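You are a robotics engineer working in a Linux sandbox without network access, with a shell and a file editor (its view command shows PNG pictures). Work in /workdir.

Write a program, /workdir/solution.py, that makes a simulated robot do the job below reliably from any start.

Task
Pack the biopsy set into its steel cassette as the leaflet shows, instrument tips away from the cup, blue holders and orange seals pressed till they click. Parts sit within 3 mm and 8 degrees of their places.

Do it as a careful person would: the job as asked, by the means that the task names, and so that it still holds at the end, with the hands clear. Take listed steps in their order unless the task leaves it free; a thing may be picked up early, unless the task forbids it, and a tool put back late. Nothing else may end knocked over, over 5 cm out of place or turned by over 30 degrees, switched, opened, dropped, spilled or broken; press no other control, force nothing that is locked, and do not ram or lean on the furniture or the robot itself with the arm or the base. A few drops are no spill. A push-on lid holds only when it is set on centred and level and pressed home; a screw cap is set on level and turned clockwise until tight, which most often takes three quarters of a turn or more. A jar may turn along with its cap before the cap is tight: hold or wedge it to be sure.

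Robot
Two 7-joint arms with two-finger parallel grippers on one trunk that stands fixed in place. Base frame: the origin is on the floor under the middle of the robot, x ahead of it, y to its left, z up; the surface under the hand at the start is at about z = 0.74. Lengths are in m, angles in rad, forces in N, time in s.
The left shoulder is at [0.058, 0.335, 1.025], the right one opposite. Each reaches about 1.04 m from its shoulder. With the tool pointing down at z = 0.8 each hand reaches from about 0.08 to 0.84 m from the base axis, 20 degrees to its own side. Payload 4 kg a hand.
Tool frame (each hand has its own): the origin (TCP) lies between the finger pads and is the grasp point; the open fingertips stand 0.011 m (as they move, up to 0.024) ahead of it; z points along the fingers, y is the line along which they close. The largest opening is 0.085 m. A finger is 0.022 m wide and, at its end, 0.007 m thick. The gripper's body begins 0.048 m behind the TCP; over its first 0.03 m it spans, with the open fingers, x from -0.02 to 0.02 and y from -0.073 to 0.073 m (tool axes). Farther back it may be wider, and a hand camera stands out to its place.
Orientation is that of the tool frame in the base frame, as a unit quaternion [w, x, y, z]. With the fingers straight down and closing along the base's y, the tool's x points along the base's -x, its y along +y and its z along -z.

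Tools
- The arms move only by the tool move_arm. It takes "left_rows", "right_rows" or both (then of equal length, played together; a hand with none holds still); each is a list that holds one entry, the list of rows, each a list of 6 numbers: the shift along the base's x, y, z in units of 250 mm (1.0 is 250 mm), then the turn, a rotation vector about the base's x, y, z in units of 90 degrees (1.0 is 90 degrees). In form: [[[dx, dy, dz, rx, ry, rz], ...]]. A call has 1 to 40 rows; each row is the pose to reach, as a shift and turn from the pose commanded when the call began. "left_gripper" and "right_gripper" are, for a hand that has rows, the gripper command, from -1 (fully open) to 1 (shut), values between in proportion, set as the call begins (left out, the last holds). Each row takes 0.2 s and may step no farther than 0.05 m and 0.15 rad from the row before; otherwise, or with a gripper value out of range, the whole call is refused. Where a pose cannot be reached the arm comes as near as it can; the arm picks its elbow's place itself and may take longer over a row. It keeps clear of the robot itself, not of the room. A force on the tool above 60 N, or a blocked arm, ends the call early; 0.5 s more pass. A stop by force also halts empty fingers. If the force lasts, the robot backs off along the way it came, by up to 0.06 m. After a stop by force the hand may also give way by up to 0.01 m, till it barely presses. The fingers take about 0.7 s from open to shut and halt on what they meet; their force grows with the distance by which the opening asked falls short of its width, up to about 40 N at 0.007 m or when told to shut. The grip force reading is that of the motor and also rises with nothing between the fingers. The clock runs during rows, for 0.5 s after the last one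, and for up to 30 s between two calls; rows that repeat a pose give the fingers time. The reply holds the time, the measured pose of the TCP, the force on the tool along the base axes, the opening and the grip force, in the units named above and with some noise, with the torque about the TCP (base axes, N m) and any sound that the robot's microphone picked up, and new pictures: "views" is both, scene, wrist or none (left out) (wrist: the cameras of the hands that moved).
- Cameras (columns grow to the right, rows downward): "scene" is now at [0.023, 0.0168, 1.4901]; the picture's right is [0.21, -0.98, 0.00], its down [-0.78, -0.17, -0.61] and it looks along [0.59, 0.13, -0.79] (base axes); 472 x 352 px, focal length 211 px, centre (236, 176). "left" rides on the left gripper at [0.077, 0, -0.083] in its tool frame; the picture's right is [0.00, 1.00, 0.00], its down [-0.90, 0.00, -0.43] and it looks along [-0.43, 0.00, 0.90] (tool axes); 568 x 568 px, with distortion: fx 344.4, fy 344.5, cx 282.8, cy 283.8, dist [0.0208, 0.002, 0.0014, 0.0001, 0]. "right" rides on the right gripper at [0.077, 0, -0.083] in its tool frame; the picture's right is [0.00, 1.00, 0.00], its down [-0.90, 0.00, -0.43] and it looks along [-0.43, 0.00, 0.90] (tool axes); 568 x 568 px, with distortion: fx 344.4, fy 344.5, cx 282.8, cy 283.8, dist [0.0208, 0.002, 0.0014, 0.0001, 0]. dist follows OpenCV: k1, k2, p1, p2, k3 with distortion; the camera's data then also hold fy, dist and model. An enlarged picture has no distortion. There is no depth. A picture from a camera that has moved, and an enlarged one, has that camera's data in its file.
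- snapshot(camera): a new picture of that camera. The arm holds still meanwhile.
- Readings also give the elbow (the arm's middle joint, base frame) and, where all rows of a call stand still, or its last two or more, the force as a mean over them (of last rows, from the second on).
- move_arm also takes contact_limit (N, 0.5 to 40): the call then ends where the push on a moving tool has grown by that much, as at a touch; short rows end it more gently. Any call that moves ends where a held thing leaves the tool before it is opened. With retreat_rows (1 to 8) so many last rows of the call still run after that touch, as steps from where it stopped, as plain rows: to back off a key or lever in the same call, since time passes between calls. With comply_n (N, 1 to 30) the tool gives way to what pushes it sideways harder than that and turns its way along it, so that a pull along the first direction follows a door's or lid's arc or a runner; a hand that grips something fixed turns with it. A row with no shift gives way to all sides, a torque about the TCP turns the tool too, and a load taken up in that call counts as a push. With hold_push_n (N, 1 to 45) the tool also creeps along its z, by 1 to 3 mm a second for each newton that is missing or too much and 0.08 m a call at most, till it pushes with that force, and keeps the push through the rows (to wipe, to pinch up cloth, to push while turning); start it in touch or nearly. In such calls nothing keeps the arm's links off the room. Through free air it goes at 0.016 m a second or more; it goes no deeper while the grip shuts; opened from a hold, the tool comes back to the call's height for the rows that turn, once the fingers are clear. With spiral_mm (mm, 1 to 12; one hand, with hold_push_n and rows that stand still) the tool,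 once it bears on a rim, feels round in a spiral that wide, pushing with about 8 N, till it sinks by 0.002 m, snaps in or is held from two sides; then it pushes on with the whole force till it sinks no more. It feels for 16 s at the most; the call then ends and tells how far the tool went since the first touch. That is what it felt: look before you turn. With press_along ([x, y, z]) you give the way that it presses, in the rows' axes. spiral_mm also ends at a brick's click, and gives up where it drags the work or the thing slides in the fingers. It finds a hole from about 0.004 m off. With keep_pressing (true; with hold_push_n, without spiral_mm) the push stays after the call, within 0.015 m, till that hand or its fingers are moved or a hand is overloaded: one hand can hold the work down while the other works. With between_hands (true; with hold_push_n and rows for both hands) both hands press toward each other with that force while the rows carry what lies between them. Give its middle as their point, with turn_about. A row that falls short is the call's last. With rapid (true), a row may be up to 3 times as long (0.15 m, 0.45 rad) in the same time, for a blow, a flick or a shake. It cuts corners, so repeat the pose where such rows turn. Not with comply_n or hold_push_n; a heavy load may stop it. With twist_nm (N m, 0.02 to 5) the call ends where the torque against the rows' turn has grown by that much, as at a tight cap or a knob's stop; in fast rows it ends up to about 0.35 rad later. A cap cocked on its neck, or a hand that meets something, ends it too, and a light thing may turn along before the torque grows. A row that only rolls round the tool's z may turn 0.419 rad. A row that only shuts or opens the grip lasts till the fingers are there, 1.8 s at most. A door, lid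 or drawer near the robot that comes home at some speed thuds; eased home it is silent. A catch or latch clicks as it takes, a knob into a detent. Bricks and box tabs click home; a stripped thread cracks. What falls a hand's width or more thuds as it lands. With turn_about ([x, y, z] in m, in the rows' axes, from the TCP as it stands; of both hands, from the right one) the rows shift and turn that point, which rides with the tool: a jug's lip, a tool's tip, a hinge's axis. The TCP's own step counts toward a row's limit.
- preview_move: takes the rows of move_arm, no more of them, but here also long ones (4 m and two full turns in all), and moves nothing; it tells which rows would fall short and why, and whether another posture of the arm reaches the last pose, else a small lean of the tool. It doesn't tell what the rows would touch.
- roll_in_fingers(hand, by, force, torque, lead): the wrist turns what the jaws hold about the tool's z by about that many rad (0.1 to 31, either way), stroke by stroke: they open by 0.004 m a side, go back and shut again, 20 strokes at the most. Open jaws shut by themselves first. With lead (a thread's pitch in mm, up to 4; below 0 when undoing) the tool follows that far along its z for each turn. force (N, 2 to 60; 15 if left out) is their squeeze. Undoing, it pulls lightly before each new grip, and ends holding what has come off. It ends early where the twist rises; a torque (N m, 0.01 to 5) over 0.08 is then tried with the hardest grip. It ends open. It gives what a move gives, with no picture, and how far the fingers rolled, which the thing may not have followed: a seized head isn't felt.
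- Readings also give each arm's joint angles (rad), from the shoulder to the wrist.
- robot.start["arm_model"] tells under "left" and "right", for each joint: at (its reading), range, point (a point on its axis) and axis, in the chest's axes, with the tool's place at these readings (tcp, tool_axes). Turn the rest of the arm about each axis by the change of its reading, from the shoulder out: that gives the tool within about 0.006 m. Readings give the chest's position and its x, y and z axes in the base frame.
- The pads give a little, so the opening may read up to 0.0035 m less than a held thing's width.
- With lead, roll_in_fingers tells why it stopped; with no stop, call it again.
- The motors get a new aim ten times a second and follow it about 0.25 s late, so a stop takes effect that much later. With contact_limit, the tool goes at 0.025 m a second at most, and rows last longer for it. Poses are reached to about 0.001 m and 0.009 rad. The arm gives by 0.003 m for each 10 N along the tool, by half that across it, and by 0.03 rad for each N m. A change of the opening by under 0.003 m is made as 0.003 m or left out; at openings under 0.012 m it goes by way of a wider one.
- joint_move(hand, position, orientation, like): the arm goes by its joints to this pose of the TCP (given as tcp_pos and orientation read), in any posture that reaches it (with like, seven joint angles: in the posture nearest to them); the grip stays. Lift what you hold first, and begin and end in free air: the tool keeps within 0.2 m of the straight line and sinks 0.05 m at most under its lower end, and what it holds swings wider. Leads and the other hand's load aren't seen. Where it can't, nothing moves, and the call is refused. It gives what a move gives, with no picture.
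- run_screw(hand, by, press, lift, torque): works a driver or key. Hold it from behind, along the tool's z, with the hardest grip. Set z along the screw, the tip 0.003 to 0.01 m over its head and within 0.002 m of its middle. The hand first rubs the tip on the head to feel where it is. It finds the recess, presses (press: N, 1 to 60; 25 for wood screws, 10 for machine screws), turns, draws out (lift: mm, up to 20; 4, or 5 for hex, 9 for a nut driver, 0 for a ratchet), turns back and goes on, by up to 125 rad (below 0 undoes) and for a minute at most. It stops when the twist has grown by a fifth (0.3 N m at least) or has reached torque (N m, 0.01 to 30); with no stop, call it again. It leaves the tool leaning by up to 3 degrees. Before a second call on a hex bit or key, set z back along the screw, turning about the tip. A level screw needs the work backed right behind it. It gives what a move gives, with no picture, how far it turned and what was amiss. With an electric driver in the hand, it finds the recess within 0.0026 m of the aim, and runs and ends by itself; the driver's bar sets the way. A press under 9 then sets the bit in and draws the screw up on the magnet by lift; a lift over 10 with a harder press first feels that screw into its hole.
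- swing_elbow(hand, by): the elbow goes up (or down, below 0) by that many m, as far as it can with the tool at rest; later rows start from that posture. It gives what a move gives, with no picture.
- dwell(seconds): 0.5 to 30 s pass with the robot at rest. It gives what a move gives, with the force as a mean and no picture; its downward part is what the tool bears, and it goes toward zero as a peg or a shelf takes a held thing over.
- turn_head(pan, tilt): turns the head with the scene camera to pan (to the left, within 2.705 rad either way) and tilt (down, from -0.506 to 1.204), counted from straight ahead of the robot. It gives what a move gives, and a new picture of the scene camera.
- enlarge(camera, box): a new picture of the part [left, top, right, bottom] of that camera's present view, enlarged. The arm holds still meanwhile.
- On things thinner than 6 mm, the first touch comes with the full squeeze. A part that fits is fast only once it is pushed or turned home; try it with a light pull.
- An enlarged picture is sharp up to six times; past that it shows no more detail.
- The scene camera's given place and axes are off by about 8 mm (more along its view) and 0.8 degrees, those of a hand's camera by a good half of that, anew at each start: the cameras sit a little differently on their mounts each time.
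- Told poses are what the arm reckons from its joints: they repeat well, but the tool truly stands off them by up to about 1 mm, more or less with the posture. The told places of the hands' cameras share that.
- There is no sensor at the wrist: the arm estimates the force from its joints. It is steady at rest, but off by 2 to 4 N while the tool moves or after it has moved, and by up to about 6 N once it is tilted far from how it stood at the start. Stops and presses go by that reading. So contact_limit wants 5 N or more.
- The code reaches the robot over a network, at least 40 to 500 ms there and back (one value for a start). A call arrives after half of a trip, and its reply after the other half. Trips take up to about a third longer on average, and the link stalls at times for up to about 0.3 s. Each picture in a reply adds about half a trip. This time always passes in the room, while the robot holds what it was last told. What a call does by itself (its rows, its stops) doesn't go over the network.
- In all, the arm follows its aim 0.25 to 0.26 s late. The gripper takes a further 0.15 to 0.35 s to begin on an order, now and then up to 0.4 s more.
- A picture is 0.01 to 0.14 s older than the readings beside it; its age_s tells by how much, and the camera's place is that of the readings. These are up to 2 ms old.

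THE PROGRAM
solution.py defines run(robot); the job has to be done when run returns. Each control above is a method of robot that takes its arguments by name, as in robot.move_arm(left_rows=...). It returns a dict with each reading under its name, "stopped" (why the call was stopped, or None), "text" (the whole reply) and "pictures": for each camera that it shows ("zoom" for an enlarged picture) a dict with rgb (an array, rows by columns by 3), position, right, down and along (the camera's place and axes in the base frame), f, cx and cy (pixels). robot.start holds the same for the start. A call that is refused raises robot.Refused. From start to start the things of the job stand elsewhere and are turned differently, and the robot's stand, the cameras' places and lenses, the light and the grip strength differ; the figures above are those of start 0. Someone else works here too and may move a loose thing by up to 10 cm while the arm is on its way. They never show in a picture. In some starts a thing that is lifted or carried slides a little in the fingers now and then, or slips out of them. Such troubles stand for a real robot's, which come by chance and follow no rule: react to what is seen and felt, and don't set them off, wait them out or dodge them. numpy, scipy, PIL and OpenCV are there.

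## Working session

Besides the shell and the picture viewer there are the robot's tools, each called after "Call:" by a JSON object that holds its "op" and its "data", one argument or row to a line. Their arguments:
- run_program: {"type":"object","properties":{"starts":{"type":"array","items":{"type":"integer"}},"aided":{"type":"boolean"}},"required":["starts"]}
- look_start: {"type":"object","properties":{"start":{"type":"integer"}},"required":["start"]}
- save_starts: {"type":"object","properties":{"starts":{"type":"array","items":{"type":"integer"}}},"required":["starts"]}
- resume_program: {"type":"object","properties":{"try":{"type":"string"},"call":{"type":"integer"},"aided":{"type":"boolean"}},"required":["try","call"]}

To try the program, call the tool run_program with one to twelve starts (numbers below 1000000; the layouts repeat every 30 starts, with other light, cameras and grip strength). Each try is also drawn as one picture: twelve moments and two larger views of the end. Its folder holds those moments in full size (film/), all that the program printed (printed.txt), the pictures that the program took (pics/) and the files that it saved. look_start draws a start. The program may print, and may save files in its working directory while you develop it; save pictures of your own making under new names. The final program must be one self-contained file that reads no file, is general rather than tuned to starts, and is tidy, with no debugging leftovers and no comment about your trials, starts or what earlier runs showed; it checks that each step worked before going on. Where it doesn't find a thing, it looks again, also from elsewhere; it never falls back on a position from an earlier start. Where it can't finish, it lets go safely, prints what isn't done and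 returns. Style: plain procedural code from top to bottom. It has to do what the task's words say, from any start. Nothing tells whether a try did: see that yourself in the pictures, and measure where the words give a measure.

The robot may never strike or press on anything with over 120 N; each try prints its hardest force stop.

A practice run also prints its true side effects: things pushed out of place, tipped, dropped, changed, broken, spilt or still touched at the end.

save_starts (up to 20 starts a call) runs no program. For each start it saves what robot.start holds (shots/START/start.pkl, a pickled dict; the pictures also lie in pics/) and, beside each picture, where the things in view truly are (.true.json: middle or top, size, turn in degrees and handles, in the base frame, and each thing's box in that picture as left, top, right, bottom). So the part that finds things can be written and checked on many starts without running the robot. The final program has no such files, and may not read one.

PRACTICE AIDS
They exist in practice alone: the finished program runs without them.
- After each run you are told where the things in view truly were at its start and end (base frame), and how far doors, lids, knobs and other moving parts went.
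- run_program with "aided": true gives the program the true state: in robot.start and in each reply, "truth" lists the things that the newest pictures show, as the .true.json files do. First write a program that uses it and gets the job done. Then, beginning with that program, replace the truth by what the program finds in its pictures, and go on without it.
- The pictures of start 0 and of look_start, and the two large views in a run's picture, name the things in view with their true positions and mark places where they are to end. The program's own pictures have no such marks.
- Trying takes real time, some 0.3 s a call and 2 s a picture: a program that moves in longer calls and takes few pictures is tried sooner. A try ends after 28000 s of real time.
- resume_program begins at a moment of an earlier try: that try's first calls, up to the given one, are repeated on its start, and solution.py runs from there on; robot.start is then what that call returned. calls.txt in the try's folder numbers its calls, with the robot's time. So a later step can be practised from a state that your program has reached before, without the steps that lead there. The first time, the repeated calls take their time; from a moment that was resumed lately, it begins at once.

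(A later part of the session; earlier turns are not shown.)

```bash
cd /workdir && ./build.sh && wc -l solution.py src/*.py && cat src/a_base.py src/b_shapes.py src/c_arm.py src/d_cam.py
```

```text
1632 solution.py
  1632 solution.py
    95 src/a_base.py
   136 src/b_shapes.py
   254 src/c_arm.py
   210 src/d_cam.py
   264 src/e_see.py
   140 src/f_find.py
   185 src/g_plan.py
   122 src/h_hand.py
   165 src/i_pack.py
    36 src/t_capture.py
    85 src/t_drop.py
    61 src/z_run.py
  3385 total
"""Packs the biopsy set into its cassette in the order of the leaflet.

Poses are 4 x 4 matrices in the base frame and lengths are in m; shapes are written in mm.
"""
import itertools
import pickle, time  #D

import cv2
import numpy as np
from scipy.optimize import least_squares
from scipy.spatial import ConvexHull, cKDTree
from scipy.spatial.transform import Rotation

MM = 0.001
X, Y, Z = np.eye(3)
HANDS = ("left", "right")
SIDE = {"left": 1, "right": -1}

state = {}


class Trouble(Exception):
    """A step did not work out and has to be tried afresh."""


def note(*words):  #D
    with open("log.txt", "a") as f:  #D
        print("%6.1f" % state.get("reply", {}).get("time", 0), "%5.0f" % time.process_time(), *words, file=f)  #D
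def brief(pose):  #D
    return "%s %s" % (np.round(pose[:3, 3] / MM, 1).tolist(), np.round(np.degrees(rotvec(pose)), 1).tolist())  #D
TRUE = {"white bush": "white guide bush", "black bush": "black guide bush", "pink bush": "pink guide bush", "cup": "small steel cup", "vial": "steam indicator vial", "seal": "tamper seal", "block": "silicone guide block", "bar": "notched silicone bar", "lid": "cassette lid", "purple gauge": "depth gauge", "red probe": "ball probe", "green tamper": "tissue tamper", "yellow obturator": "blunt obturator"}  #D
def versus(name, pose):  #D
    c = SHAPES[name]["corners"]  #D
    centre = apply(pose, (c.max(0) + c.min(0)) / 2)  #D
    ts = [t for t in state.get("truth") or [] if t["name"] == TRUE[name]]  #D
    if not ts: return ""  #D
    t = min(ts, key=lambda t: length(centre - t["centre"]))  #D
    return "TRUE est-true %s yaw %s tilt %s (est %.1f)" % (np.round((centre - t["centre"]) / MM, 1).tolist(), t["yaw"], t["tilt"], angle_between(pose[:3, 2], Z))  #D
# ---------------------------------------------------------------- geometry

def shift(x=0.0, y=0.0, z=0.0):
    pose = np.eye(4)
    pose[:3, 3] = x, y, z
    return pose


def spin(vector):
    pose = np.eye(4)
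    pose[:3, :3] = cv2.Rodrigues(np.asarray(vector, float))[0]
    return pose


def turn(axis, degrees):
    return spin(axis * np.radians(degrees))


def rotvec(pose):
    return Rotation.from_matrix(pose[:3, :3]).as_rotvec()


def inverse(pose):
    return np.linalg.inv(pose)


def apply(pose, points):
    return points @ pose[:3, :3].T + pose[:3, 3]


def placed_at(pose, point):
    pose = pose.copy()
    pose[:3, 3] = point
    return pose


def length(vectors):
    return np.linalg.norm(vectors, axis=-1)


def unit(vectors):
    return vectors / np.maximum(length(vectors), 1e-12)[..., None]


def heading(vector):
    return np.degrees(np.arctan2(vector[1], vector[0]))


def angle_between(a, b):
    return np.degrees(np.arccos(np.clip(unit(a) @ unit(b), -1, 1)))


def nudge(step):
    """The small motion made of three shifts and a rotation vector."""
    return shift(*step[:3]) @ spin(step[3:6])


# ---------------------------------------------------------------- shapes: unions of convex solids

def solid(corners):
    """A convex solid: corners, face planes and points along the edges (place, direction, two normals)."""
    corners = np.array(corners, float) * MM
    hull = ConvexHull(corners)
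    spacing = np.clip(np.ptp(corners, axis=0).max() / 45, 1.2 * MM, 6 * MM)
    edges = []
    for facet, neighbours in enumerate(hull.neighbors):
        for k, neighbour in enumerate(neighbours):
            n1, n2 = hull.equations[[facet, neighbour], :3]
            if neighbour > facet and n1 @ n2 < 0.9999:
                a, b = corners[np.delete(hull.simplices[facet], k)]
                count = round(length(b - a) / spacing)
                edges += [(a + (b - a) * (i + 0.5) / count, unit(b - a), n1, n2) for i in range(count)]
    return {"corners": corners, "planes": np.unique(hull.equations.round(6), axis=0), "edges": np.array(edges)}


def box(x, y, z):
    return solid(list(itertools.product(x, y, z)))


def slab(x, y, half_x, half_y, z):
    return box((x - half_x, x + half_x), (y - half_y, y + half_y), z)


def drum(*rings, x=0, y=0):
    """A solid of revolution through rings of (radius, height)."""
    sides = 16 if rings[0][0] < 6 else 32
    angles = np.arange(sides) * 2 * np.pi / sides
    return solid([(x + r * np.cos(a), y + r * np.sin(a), z) for r, z in rings for a in angles])


def disc(radius, z, x=0, y=0):
    """The rim of a hole in a face."""
    return drum((radius, z - 0.04), (radius, z + 0.04), x=x, y=y)


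def shape(*solids, colour=None):
    """Joins solids, the first of which bears the colour, and drops the edges along their joints."""
    kept = []
    for piece in solids:
        edges = piece["edges"]
        for neighbour in solids:
            for normal in (2, 3):
                probe = np.c_[edges[:, 0] + 0.2 * MM * edges[:, normal], np.ones(len(edges))]
                buried = (probe @ neighbour["planes"].T).max(axis=1) < 0.01 * MM
                edges = edges[~buried | (np.ptp(piece["corners"][:, 2]) < 0.1 * MM)]
        kept.append(edges)
    corners = np.vstack([piece["corners"] for piece in solids])
    return {"solids": solids, "edges": np.vstack(kept), "corners": corners, "colour": colour,
            "middle": solids[0]["corners"].mean(axis=0), "size": np.ptp(corners, axis=0).max()}


def tooth(left, right):
    profile = (left, 14), (right, 14), (right, 20), (right - 3, 23), (left + 3, 23), (left, 20)
    return solid([(x, y, z) for x, z in profile for y in (-6, 6)])


def bush(colour):
    return shape(drum((6.5, 16), (6.5, 29)), drum((5, 0), (5, 16)), disc(1.6, 29), colour=colour)


def instrument(colour, *tip):
    return shape(drum((5, -32.3), (7.05, -30.2), (7.05, 30.2), (5, 32.3)), drum((3, -54), (3, 54)), *tip, colour=colour)


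BLUE = (50, 100, 148)
SHAPES = {
    "block": shape(slab(0, 0, 36, 12, (0, 15)), *[disc(5.4, 15, x) for x in (-25, 0, 25)], colour=BLUE),
    "bar": shape(slab(0, 0, 62, 6, (0, 14)),
                 *[tooth(max(x - 11.3, -62), min(x + 11.3, 62)) for x in range(-60, 61, 30)], colour=BLUE),
    "red probe": instrument((150, 35, 35), drum((1.2, 54), (1.2, 64.5)), drum((2.4, 64.5), (2.4, 69))),
    "yellow obturator": instrument((190, 150, 30), drum((3, 54), (3, 61), (1.2, 69))),
    "green tamper": instrument((35, 115, 55), drum((2, 54), (2, 65)), drum((4.9, 65), (4.9, 69))),
    "purple gauge": instrument((105, 70, 140), drum((4.5, 55), (4.5, 59.2)), drum((1, 59.2), (1, 69))),
    "white bush": bush((210, 206, 200)),
    "black bush": bush((36, 36, 36)),
    "pink bush": bush((158, 104, 120)),
    "vial": shape(drum((7.7, 21.5), (7.7, 32)), drum((7, 0), (6.7, 21.5)), colour=(95, 67, 48)),
    "cup": shape(drum((17.8, 0), (17.4, 28)), disc(15.15, 28), colour=(130, 130, 130)),
    "seal": shape(drum((9, 0), (9, 15.5), (7.5, 17)), disc(3.7, 0), colour=(160, 85, 36)),
    "lid": shape(slab(0, 0, 29.4, 6.2, (3, 21)), slab(0, 0, 118.3, 73, (0, 3)), slab(0, 0, 114, 69, (2.96, 3.04)),
                 *[disc(r, 3, x) for r in (4.2, 8.65) for x in (-130, 130)], colour=(50, 103, 105)),
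    "floor": shape(slab(0, 0, 73, 118, (-4, 0)), slab(0, 78, 65.5, 9.2, (0, 4)), slab(0, -6, 65.5, 9.2, (0, 4)),
                   slab(-24, -86, 39.5, 15.4, (0, 4)), drum((21.3, 0), (21.3, 5.3), x=42, y=-74),
                   drum((10, 0), (10, 9.3), x=-20, y=-50)),
    "walls": shape(*[piece for s in (-1, 1) for piece in (
        slab(71.5 * s, 0, 1.5, 118, (0, 35.5)), slab(0, 116.5 * s, 70, 1.5, (0, 35.5)),
        slab(0, 130 * s, 14, 12, (27, 33)), drum((3.3, 33), (3.3, 46), (2.1, 49.3), y=130 * s))]),
    "board": shape(slab(0, 0, 170, 290, (0, 8)), slab(25, -225, 11, 51, (8, 18)), slab(-47, -226, 13, 13, (8, 18)),
                   slab(-116.5, 221, 6, 65, (8, 31)), slab(-32, 221, 6, 65, (8, 31)),
                   *[piece for s in (-1, 1) for piece in (
                       slab(-83, 68 * s, 48, 4, (8, 16)), slab(80, 122 * s, 25, 3, (8, 16)),
                       slab(3, 88 * s, 3, 14, (8, 16)), slab(157, 88 * s, 3, 14, (8, 16)))]),
    "leaflet": shape(solid([(x, y, z) for x, z in ((0, 0), (193, 0), (134, 265)) for y in (-210, 210)])),
    "table": shape(slab(0, 0, 900, 1200, (-50, 0)), slab(680, 0, 300, 1200, (0, 150))),
    "finger": shape(box((-11, 11), (0, 7.5), (-38, 0)),
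                    solid([(x, y, z) for x in (-11, 11) for y, z in ((7, -2), (13.5, -7), (14.5, -40), (7, -40))]),
                    solid([(x * w, y, z) for x in (-1, 1) for w, y, z in (
                        (14, 7, -38), (14, 16, -38), (14, 33, -46), (20, 48, -100), (20, 7, -100))])),
    "palm": shape(slab(0, 0, 20, 42, (-92, -48)), drum((43, -380), (43, -92)), slab(-43, 0, 13, 22, (-125, -78)),
                  slab(81, 0, 19, 24, (-118, -79)), slab(60, 0, 22, 48, (-182, -120))),
}
INSTRUMENTS = ("purple gauge", "green tamper", "yellow obturator", "red probe")
KIND = {"block": "block", "bar": "bar", **{name: "instrument" for name in INSTRUMENTS},
        "white bush": "bush", "black bush": "bush", "pink bush": "bush",
        "vial": "vial", "cup": "cup", "lid": "lid", "seal": "seal"}

# The ways a kind of part can rest, the right way up first, and the turn after which each looks the same.
UPRIGHT, LYING, ON_SIDE, INVERTED = np.eye(4), turn(Y, 90), turn(X, 90), turn(X, 180)
RESTS = {"block": [(UPRIGHT, 180), (ON_SIDE, 360), (INVERTED, 180)],
         "bar": [(UPRIGHT, 180), (ON_SIDE, 360)],
         "instrument": [(LYING, 360)],
         "bush": [(UPRIGHT, 1), (turn(Y, 86), 360), (INVERTED, 1)],
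         "vial": [(UPRIGHT, 1), (turn(Y, 87), 360), (INVERTED, 1)],
         "cup": [(UPRIGHT, 1), (LYING, 360), (INVERTED, 1)],
         "seal": [(UPRIGHT, 1), (LYING, 360), (INVERTED, 1)],
         "lid": [(UPRIGHT, 180)]}


def seat(x, y, z, orientation=UPRIGHT):
    return shift(x * MM, y * MM, z * MM) @ orientation


# The leaflet's steps: the part, its place in the cassette and how deep it goes in (mm).
TIP_LEFT = turn(Z, 90) @ LYING
STEPS = [("block", seat(-24, -86, 0), 4), ("bar", seat(0, 78, 0), 4), ("bar", seat(0, -6, 0), 4),
         *[(name, seat(x, 36, 17, TIP_LEFT), 9) for name, x in zip(INSTRUMENTS, (45, 15, -15, -45))],
         ("white bush", seat(-49, -86, 4), 11), ("black bush", seat(-24, -86, 4), 11), ("pink bush", seat(1, -86, 4), 11),
         ("vial", seat(-20, -50, 0), 9.3), ("cup", seat(42, -74, 0), 5.3), ("lid", seat(0, 0, 35.5, turn(Z, 90)), 14),
         ("seal", seat(0, 130, 38.5), 11), ("seal", seat(0, -130, 38.5), 11)]
CLICKING = ("block", "bar", "seal")
PUSH_FITS = (*CLICKING, "white bush", "black bush", "pink bush")


# ---------------------------------------------------------------- the arms

UPPER_ARM, FOREARM, WRIST = 0.421, 0.3145, 0.3095
JOINT_SIGNS = {"left": np.array([-1, 1, 1, 1, 1, 1, 1]), "right": np.array([1, 1, -1, 1, -1, 1, -1])}
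DOWN = turn(X, 180)


def shoulder(hand):
    return np.array([0.06, 0.335 * SIDE[hand], 1.025])


def other(hand):
    return "left" if hand == "right" else "right"


def nearer_hand(point):
    return "left" if point[1] > 0 else "right"


def tool_from_joints(hand, joints):
    a = joints * JOINT_SIGNS[hand]
    pose = shift(*shoulder(hand))
    for i, link in enumerate((UPPER_ARM, FOREARM, WRIST)):
        pose = pose @ spin(Z * a[2 * i]) @ spin(Y * a[2 * i + 1]) @ shift(z=link)
    return pose @ spin(Z * (a[6] + np.pi))


def postures(hand, tools):
    """Elbow-up joint angles for many tool poses, and how strained each is (inf: out of reach)."""
    span = tools[:, :3, 3] - WRIST * tools[:, :3, 2] - shoulder(hand)
    distance = length(span)
    bend = np.arccos(np.clip((distance ** 2 - UPPER_ARM ** 2 - FOREARM ** 2) / (2 * UPPER_ARM * FOREARM), -1, 1))
    clear_of_trunk = span[:, 0] > 0.14 + 0.55 * np.clip(-span[:, 1] * SIDE[hand] - 0.4, 0, 0.3)
    joints, least = np.zeros((len(tools), 7)), np.full(len(tools), np.inf)
    for swivel in (0 * bend, 0 * bend + 0.6, 0 * bend - 0.6):
        ahead, aside = FOREARM * np.sin(bend) * np.cos(swivel), FOREARM * np.sin(bend) * np.sin(swivel)
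        out = np.sqrt(np.maximum(length(span[:, :2]) ** 2 - aside ** 2, 1e-6))
        pan = np.arctan2(span[:, 1], span[:, 0]) - np.arctan2(aside, out)
        pitch = np.arctan2(out, span[:, 2]) - np.arctan2(ahead, UPPER_ARM + FOREARM * np.cos(bend))
        forearm = Rotation.from_euler("ZYZ", np.c_[pan, pitch, swivel]) * Rotation.from_rotvec(np.outer(bend, Y))
        m = (forearm.inv().as_matrix() @ tools[:, :3, :3] * [-1, -1, 1]).transpose(1, 2, 0)
        twist, flex, roll = np.arctan2(m[1, 2], m[0, 2]), np.arccos(np.clip(m[2, 2], -1, 1)), np.arctan2(m[2, 1], -m[2, 0])
        excess = np.maximum(np.c_[0.8 - bend, flex - 1.7, 0.5 - flex, abs(twist) - 1.5, abs(roll) - 2.2], 0)
        cost = excess @ [4, 3, 6, 1.5, 2] + 0.4 * abs(swivel) + 0.05 * abs(roll)
        better = (cost < least) & (distance > 0.29) & (distance < 0.72) & clear_of_trunk
        better &= (np.abs(np.c_[flex, twist, roll, pan]) < [1.95, 2.6, 2.8, 1.9]).all(axis=1)
        joints[better], least[better] = np.c_[pan, pitch, swivel, bend, twist, flex, roll][better], cost[better]
    return joints * JOINT_SIGNS[hand], least


def strain(hand, tool):
    return postures(hand, tool[None])[1][0]


def within_reach(hand, tool):
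    """Draws a pose in toward the shoulder where it would stretch the arm straight."""
    span = tool[:3, 3] - WRIST * tool[:3, 2] - shoulder(hand)
    excess = length(span[:2]) - np.sqrt(max(0.722 ** 2 - span[2] ** 2, 0))
    return shift(*-max(excess, 0) * unit(span[:2])) @ tool


def tool_pose(hand):
    w, x, y, z = state["reply"][hand + "_orientation"]
    return shift(*state["reply"][hand + "_tcp_pos"]) @ spin(Rotation.from_quat([x, y, z, w]).as_rotvec())


def opening(hand):
    return state["reply"][hand + "_gripper_width"]


def force(hand):
    return np.array(state["reply"][hand + "_ft_force"])


def held_pose(hand):
    return tool_pose(hand) @ state["held"][hand]["pose"]


def check_grips():
    """Notices a part that has left the fingers, and notes the ground below as the place to look for it."""
    for hand, held in list(state["held"].items()):
        if opening(hand) < held["width"] - 6 * MM:
            pose = stood(held["name"], RESTS[KIND[held["name"]]][0][0], middle_of(held["name"], held_pose(hand)))
            del state["held"][hand]
            if not state["held"]:
                state["loose"].append({"name": held["name"], "pose": pose, "quality": 1, "leeway": 0.1})
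                note("LOST", held["name"])  #D
                raise Trouble("it slipped out of the fingers")


def take_reply(hand, reply, target):
    """Keeps the readings and the commanded pose; tells whether the call ran to its end."""
    state["reply"] = reply
    sounds = " ".join(line for line in reply["text"].splitlines() if line.startswith("heard"))
< truncated lines 342-436 >
... :3] @ pose[:3, :3].T
            normals[:, 2] = np.maximum(normals[:, 2], 0)
            normals = np.vstack([unit(normals[length(normals) > 0.05]), Z])
            bounds.append([[*corners.min(axis=0)[:2], 0], corners.max(axis=0)])
            planes.append((normals.T, (corners @ normals.T).max(axis=0)))
    return np.array(bounds).reshape(-1, 2, 3) + [[-15 * MM], [15 * MM]], planes


def gaps(points, solids):
    """How far the points stay from each solid near them; below zero they are inside."""
    bounds, planes = solids
    result = [15 * MM]
    for i in np.flatnonzero(((bounds[:, 0] < points.max(axis=0)) & (bounds[:, 1] > points.min(axis=0))).all(axis=1)):
        near = points[points[:, 2] < bounds[i, 1, 2]]
        near = near[((near > bounds[i, 0]) & (near < bounds[i, 1])).all(axis=1)]
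        if len(near):
            result.append((near @ planes[i][0] - planes[i][1]).max(axis=1).min())
    return np.array(result)


def safe_way(hand, target, width):
    """Waypoints to a pose that turn the tool as its joints would and pass over or in front of things."""
    start, begin, end = state["aim"][hand], np.array(state["reply"][hand + "_joint angles"]), postures(hand, target[None])[0][0]
    count = int(max(length((target - start)[:3, 3]) / 0.03, np.abs(end - begin).max() / 0.15,
                    length(rotvec(target @ inverse(start))) / 0.11)) + 2
    errors = [rotvec(pose @ inverse(tool_from_joints(hand, joints))) for pose, joints in ((start, begin), (target, end))]
    way = np.array([placed_at(spin(errors[0] * (1 - s) + errors[1] * s) @ tool_from_joints(hand, begin * (1 - s) + end * s),
                              (start * (1 - s) + target * s)[:3, 3]) for s in np.linspace(0, 1, count)])
    body, idle = gripper_points(max(width, opening(hand))), other(hand)
    if hand in state["held"]:
        held = state["held"][hand]
        body = np.vstack([body, apply(held["pose"], SHAPES[held["name"]]["edges"][:, 0])])
    things = surroundings() + [("palm", tool_pose(idle)), *fingers(tool_pose(idle), opening(idle))]
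    solids = obstacles(things + ([(state["held"][idle]["name"], held_pose(idle))] if idle in state["held"] else []))
    for rise, back in sorted(itertools.product(np.arange(0, 0.33, 0.015), (0, 0.06, 0.12, 0.2)), key=sum):
        raised = way.copy()
        raised[:, 2, 3] = np.maximum(way[:, 2, 3], way[:, 2, 3].min() + rise)
        detour = raised.copy()
        detour[:, 0, 3] = np.minimum(way[:, 0, 3], way[:, 0, 3].max() - back)
        path = [within_reach(hand, pose) for pose in (raised[0], *detour, raised[-1])]
        if all(gaps(apply((a + b) / 2, body), solids).min() > 7 * MM and gaps(apply(b, body), solids).min() > 7 * MM
               for a, b in zip(path[:1] + path, path)):
            way = [b for a, b in zip([start] + path, path) if not np.allclose(a, b, atol=1e-5)]
            pauses = [[b] * 2 * int(b[2, 3] > a[2, 3] + 5 * MM) for a, b in ((start, path[0]), (target, path[-1]))]
            return pauses[0] + way + pauses[1] + [target]
    raise Trouble("no clear way")


def travel(hand, target, width=None):
    """Brings a hand through free air to a pose."""
    way = safe_way(hand, target, width or 0)
    if not move(hand, *way, width=width):
        if state["reply"]["stopped"]:
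            raise Trouble("stopped on the way")
        note("    short of the way, going by joints")  #D
        above = shift(z=0.07) @ target
        if not (move(hand, shift(z=0.07) @ tool_pose(hand)) and swing_to(hand, above) and move(hand, target)):
            raise Trouble("out of reach")


def park(hand):
    spot = np.array([0.36, 0.52 * SIDE[hand], 1.03])
    if length(tool_pose(hand)[:3, 3] - spot) > 0.02:
        travel(hand, placed_at(outward(hand, spot, -5), spot))


# ---------------------------------------------------------------- the hand cameras

TABLE_HEIGHT, FLOOR_HEIGHT = 0.74, 0.012
HOLE_PITCH, HOLE_ROWS, ROWS_UNDER_RIBS = 11 * MM, np.array([5, 9]), (0, 8)

# The tool's lean, roll and sideways tilt (degrees), the cassette's distance and how far aside it is in the picture.
CALIBRATION_VIEWS = ((25, 0, 0, 0.33, 0), (22, 80, 0, 0.27, 0), (12, 130, 0, 0.3, 0), (32, 0, 22, 0.25, 0),
                     (20, 0, 0, 0.28, -0.4), (20, 0, 0, 0.28, 0.4), (32, 0, -22, 0.27, 0), (18, -85, 0, 0.26, 0))


def told_camera(picture):
    axes = np.array([picture["right"], picture["down"], picture["along"]]).T
    return shift(*picture["position"]) @ spin(Rotation.from_matrix(axes).as_rotvec())


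def project(view, points):
    local = apply(inverse(view["camera"]), points)
    return view["centre"] + view["f"] * local[..., :2] / np.maximum(local[..., 2:], 1e-3)


def cast(view, pixels, height):
    """Where the rays through these pixels meet a level plane."""
    pixels = np.atleast_2d(pixels)
    rays = np.c_[(pixels - view["centre"]) / view["f"], np.ones(len(pixels))] @ view["camera"][:3, :3].T
    eye = view["camera"][:3, 3]
    return eye + rays * (height - eye[2]) / np.minimum(rays[:, 2:], -0.05)


def rectify(view, image, plane, half, pixel):
    """The picture as it falls on the x-y plane of a pose; that origin is the middle pixel."""
    count = np.round(np.multiply(half, [1, 1]) / pixel).astype(int)
    cells = np.array([[pixel, 0, -count[0] * pixel], [0, pixel, -count[1] * pixel], [0, 0, 0], [0, 0, 1]])
    lens = np.array([[view["f"], 0, view["centre"][0]], [0, view["f"], view["centre"][1]], [0, 0, 1]])
    excess = pixel / pixel_size(view, plane[:3, 3])
    if excess > 1.3:
        image = cv2.GaussianBlur(image, (0, 0), 0.4 * excess)
    return cv2.warpPerspective(image, lens @ (inverse(view["camera"]) @ plane)[:3] @ cells, tuple(2 * count + 1),
                               flags=cv2.INTER_LINEAR | cv2.WARP_INVERSE_MAP, borderMode=cv2.BORDER_REPLICATE)


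def pixel_size(view, point):
    return length(point - view["camera"][:3, 3]) / view["f"]


def photo(hand, point, half):
    """Lets the arm come to rest and takes an enlarged picture that reaches `half` to each side of a point."""
    state["reply"] = state["robot"].dwell(seconds=0.7)
    lens = state["lens"][hand]
    size = len(lens["rgb"])
    whole = {"camera": tool_pose(hand) @ state["mount"][hand] @ state["skew"][hand],
             "f": lens["f"], "centre": np.array([lens["cx"], lens["cy"]])}
    reach = np.clip(half * lens["f"] / apply(inverse(whole["camera"]), point)[2], size / 12, size / 2 - 4)
    middle = np.clip(project(whole, point), reach + 1, size - reach - 1)
    box = np.round([*middle - reach, *middle + reach]).astype(int).tolist()
    reply = state["robot"].enlarge(camera=hand, box=box)
    state["truth"] = reply.get("truth")  #D
    picture = reply["pictures"]["zoom"]
    told = told_camera(picture)
    view = {"rgb": picture["rgb"] * state["balance"][hand], "told": told, "camera": told @ state["skew"][hand],
            "f": picture["f"], "centre": np.array([picture["cx"], picture["cy"]]),
            "tool": tool_pose(hand), "width": opening(hand)}
    state["shots"] = state.get("shots", 0) + 1  #D
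    view["n"] = state["shots"]  #D
    pickle.dump({**view, "hand": hand, "rgb": picture["rgb"], "balance": state["balance"][hand], "time": state["reply"]["time"], "state": {k: state[k] for k in state if k not in ("robot", "reply", "lens")}}, open("v%03d.pkl" % view["n"], "wb"))  #D
    note("    photo", view["n"], hand)  #D
    return view


def camera_at(hand, orientation, eye):
    """The tool pose that brings the hand's camera to a point."""
    return placed_at(orientation, eye - apply(orientation, state["mount"][hand][:3, 3]))


def photo_from(hand, eye, spot, half):
    """Pictures a spot with the camera about at a point, as squarely as reach and room allow."""
    park(other(hand))
    options = []
    for lean, back in itertools.product(range(-17, 54, 5), (-0.12, -0.08, -0.04, 0, 0.04, 0.08, 0.14)):
        tool = camera_at(hand, outward(hand, eye, lean), eye - back * X)
        askance = angle_between(apply(inverse(tool @ state["mount"][hand]), spot), np.array([0, -0.2, 1]))
        options.append((strain(hand, tool) + abs(lean - 18) / 30 + (askance / 22) ** 4 + 25 * abs(back), len(options), tool))
    for cost, _, tool in sorted(options):
        if cost < np.inf and gaps(apply(tool, gripper_points(0.085)), obstacles(surroundings())).min() > 12 * MM:
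            travel(hand, tool, width=0.085)
            return photo(hand, spot, half)
    raise Trouble("out of sight")


def floor_holes(view, floor, half):
    """Small round dark spots in the plane of the cassette's floor, as points of that plane."""
    pixel = 0.35 * MM
    grey = cv2.GaussianBlur(rectify(view, view["rgb"].mean(axis=2), floor, half, pixel), (0, 0), 0.8)
    ground = cv2.morphologyEx(grey, cv2.MORPH_CLOSE, cv2.getStructuringElement(cv2.MORPH_ELLIPSE, (15, 15)))
    dark = 1 - grey / (ground + 1)
    _, _, stats, centres = cv2.connectedComponentsWithStats((dark > 0.25).astype(np.uint8))
    wide, high, area = stats[:, 2:].T
    good = (area > 30) & (area < 130) & (np.abs(wide - high) <= 2) & (area > 0.62 * wide * high)
    return np.c_[(centres[good] - np.array(grey.shape[::-1]) // 2) * pixel, np.zeros(good.sum())]


def grid_points(spots):
    """The spots that have two neighbours at the pitch of the grid and none nearer."""
    if len(spots) < 12:
        return spots[:0]
    distances = cKDTree(spots).query(spots, 3)[0][:, 1:]
    return spots[(np.abs(distances / HOLE_PITCH - 1) < 0.08).all(axis=1)]


def match_holes(view, floor):
    """Pairs the holes in a picture with the grid: their places on the floor and their pixels."""
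    spots = grid_points(floor_holes(view, floor, (0.085, 0.125)))
    if len(spots) < 12:
        return None
    cells = spots[:, :2] / HOLE_PITCH
    seed = cells[np.argmin(length(cells - np.median(cells, axis=0)))]
    lattice = cells - seed + np.round(seed)
    for reach in (2.5, 4, 6, 9, 25):
        fits = (length(cells - seed) < reach) & (length(lattice - np.round(lattice)) < 0.25)
        if fits.sum() >= 12:
            warp = cv2.findHomography(cells[fits], np.round(lattice[fits]))[0]
            lattice = lattice if warp is None else cv2.perspectiveTransform(cells[None], warp)[0]
    index, fits = np.round(lattice), length(lattice - np.round(lattice)) < 0.1
    best, best_score = None, 10
    for slip in itertools.product(range(-2, 3), repeat=2):
        holes = np.c_[(index - slip) * HOLE_PITCH, np.zeros(len(index))]
        kept = fits & (np.abs(index - slip) <= HOLE_ROWS).all(axis=1) & ~np.isin((index - slip)[:, 1], ROWS_UNDER_RIBS)
        kept &= ~hidden(apply(floor, holes), view["camera"][:3, 3], [("walls", floor)])
        score = kept.sum() - 2 * length(seed - np.round(seed) + slip)
        if score > best_score:
            best, best_score = (holes[kept], project(view, apply(floor, spots[kept]))), score
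    return best


def find_cassette(hand):
    """Looks for the perforated floor from several places and returns its rough pose."""
    for x, y in ((0.6, 0.02), (0.6, 0.25), (0.6, -0.15), (0.42, 0.05)):
        level = shift(x + 0.05, y, TABLE_HEIGHT + FLOOR_HEIGHT)
        spots = grid_points(floor_holes(photo_from(hand, np.array([x, y, 1.12]), level[:3, 3], 0.24), level, 0.26))
        if len(spots) > 60:
            spots = spots[length(spots - np.median(spots, axis=0)) < 0.14]
            links = spots[cKDTree(spots).query(spots, 2)[1][:, 1]] - spots
            level = level @ spin(Z * np.angle(((links[:, 0] + 1j * links[:, 1]) ** 4).sum()) / 4)
            local = apply(inverse(placed_at(level, 0)), spots)
            return level @ shift(*np.percentile(local, [3, 97], axis=0).mean(axis=0))
    raise Trouble("the cassette is not to be seen")


def calibrate(hand):
    """Finds how the camera sits on its hand, and the cassette's pose, from views of the floor's holes."""
    floor, sights, guess = state["cassette"], [], np.zeros(10)
    spread = np.array([5 * MM] * 3 + [0.01] * 3 + [0.02, 0.02, 5 * MM, 0.1])

    def floor_for(x):
        return floor @ shift(*x[6:9]) @ spin(Z * x[9])

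    def misfit(x):
        errors = [(project({**view, "camera": view["told"] @ nudge(x)}, apply(floor_for(x), holes)) - pixels).ravel()
                  * pixel_size(view, floor[:3, 3]) / MM / np.sqrt(len(holes)) for view, holes, pixels in sights]
        return np.concatenate(errors + [0.1 * x / spread])

    for lean, roll, sideways, distance, aside in CALIBRATION_VIEWS:
        for extra in (0, 6, 12, 18):
            orientation = outward(hand, floor[:3, 3], lean + extra, roll, sideways)
            sight = apply(orientation @ placed_at(state["mount"][hand], 0), unit(np.array([aside, -0.12, 1])))
            tool = camera_at(hand, orientation, floor[:3, 3] - distance * sight)
            if strain(hand, tool) < 2.5:
                break
        else:
            continue
        travel(hand, tool)
        view = photo(hand, floor[:3, 3], 0.125)
        match = match_holes(view, floor_for(guess))
        if match is not None:
            sights.append((view, *match))
            guess = least_squares(misfit, guess, loss="soft_l1", f_scale=0.02, x_scale=spread).x
            state["skew"][hand] = nudge(guess)
            note("calib", len(match[0]), np.round(guess / MM, 1).tolist(), "rms", np.round(np.sqrt((misfit(guess)[:-10] ** 2).sum() / len(sights)), 3))  #D
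    if len(sights) < 4:
        raise Trouble("too few views of the cassette's floor")
    state["cassette"] = floor_for(guess)
    view = {**sights[0][0], "camera": sights[0][0]["told"] @ state["skew"][hand]}
    steel = np.median(rectify(view, view["rgb"], state["cassette"], (0.05, 0.09), MM).reshape(-1, 3), axis=0)
    state["balance"][hand] = state["balance"][hand] * steel.mean() / steel
    note("cassette", brief(state["cassette"]), "steel", steel, "skew", brief(state["skew"][hand]))  #D


def sight_cassette(view):
    """Corrects the cassette's pose by the holes that a near view shows."""
    floor = state["cassette"]
    spots = floor_holes(view, floor, (0.064, 0.108))
    slip = np.angle(np.exp(2j * np.pi * spots / HOLE_PITCH).sum(axis=0)) / (2 * np.pi) * HOLE_PITCH
    holes = np.round((spots - slip) / HOLE_PITCH) * HOLE_PITCH
    near = length(spots - slip - holes) < 2.5 * MM
    holes, pixels = holes[near], project(view, apply(floor, spots[near]))

    def floor_for(x):
        return floor @ shift(*x[:3] * MM) @ turn(Z, x[3])

    def errors(x):
        return (apply(inverse(floor_for(x)), cast(view, pixels, floor_for(x)[2, 3])) - holes)[:, :2] / MM

    if len(holes) >= 8:
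        x = least_squares(lambda x: np.r_[errors(x).ravel(), x * [0.02, 0.02, 0.5, 0.15]], [*slip / MM, 0],
                          loss="cauchy", f_scale=0.2).x
        agreeing = np.sum(length(errors(x)) < 0.35)
        note("    cassette", len(holes), agreeing, np.round(x, 2).tolist())  #D
        if agreeing >= max(8, len(holes) / 2):
            state["cassette"] = floor_for(x)
```

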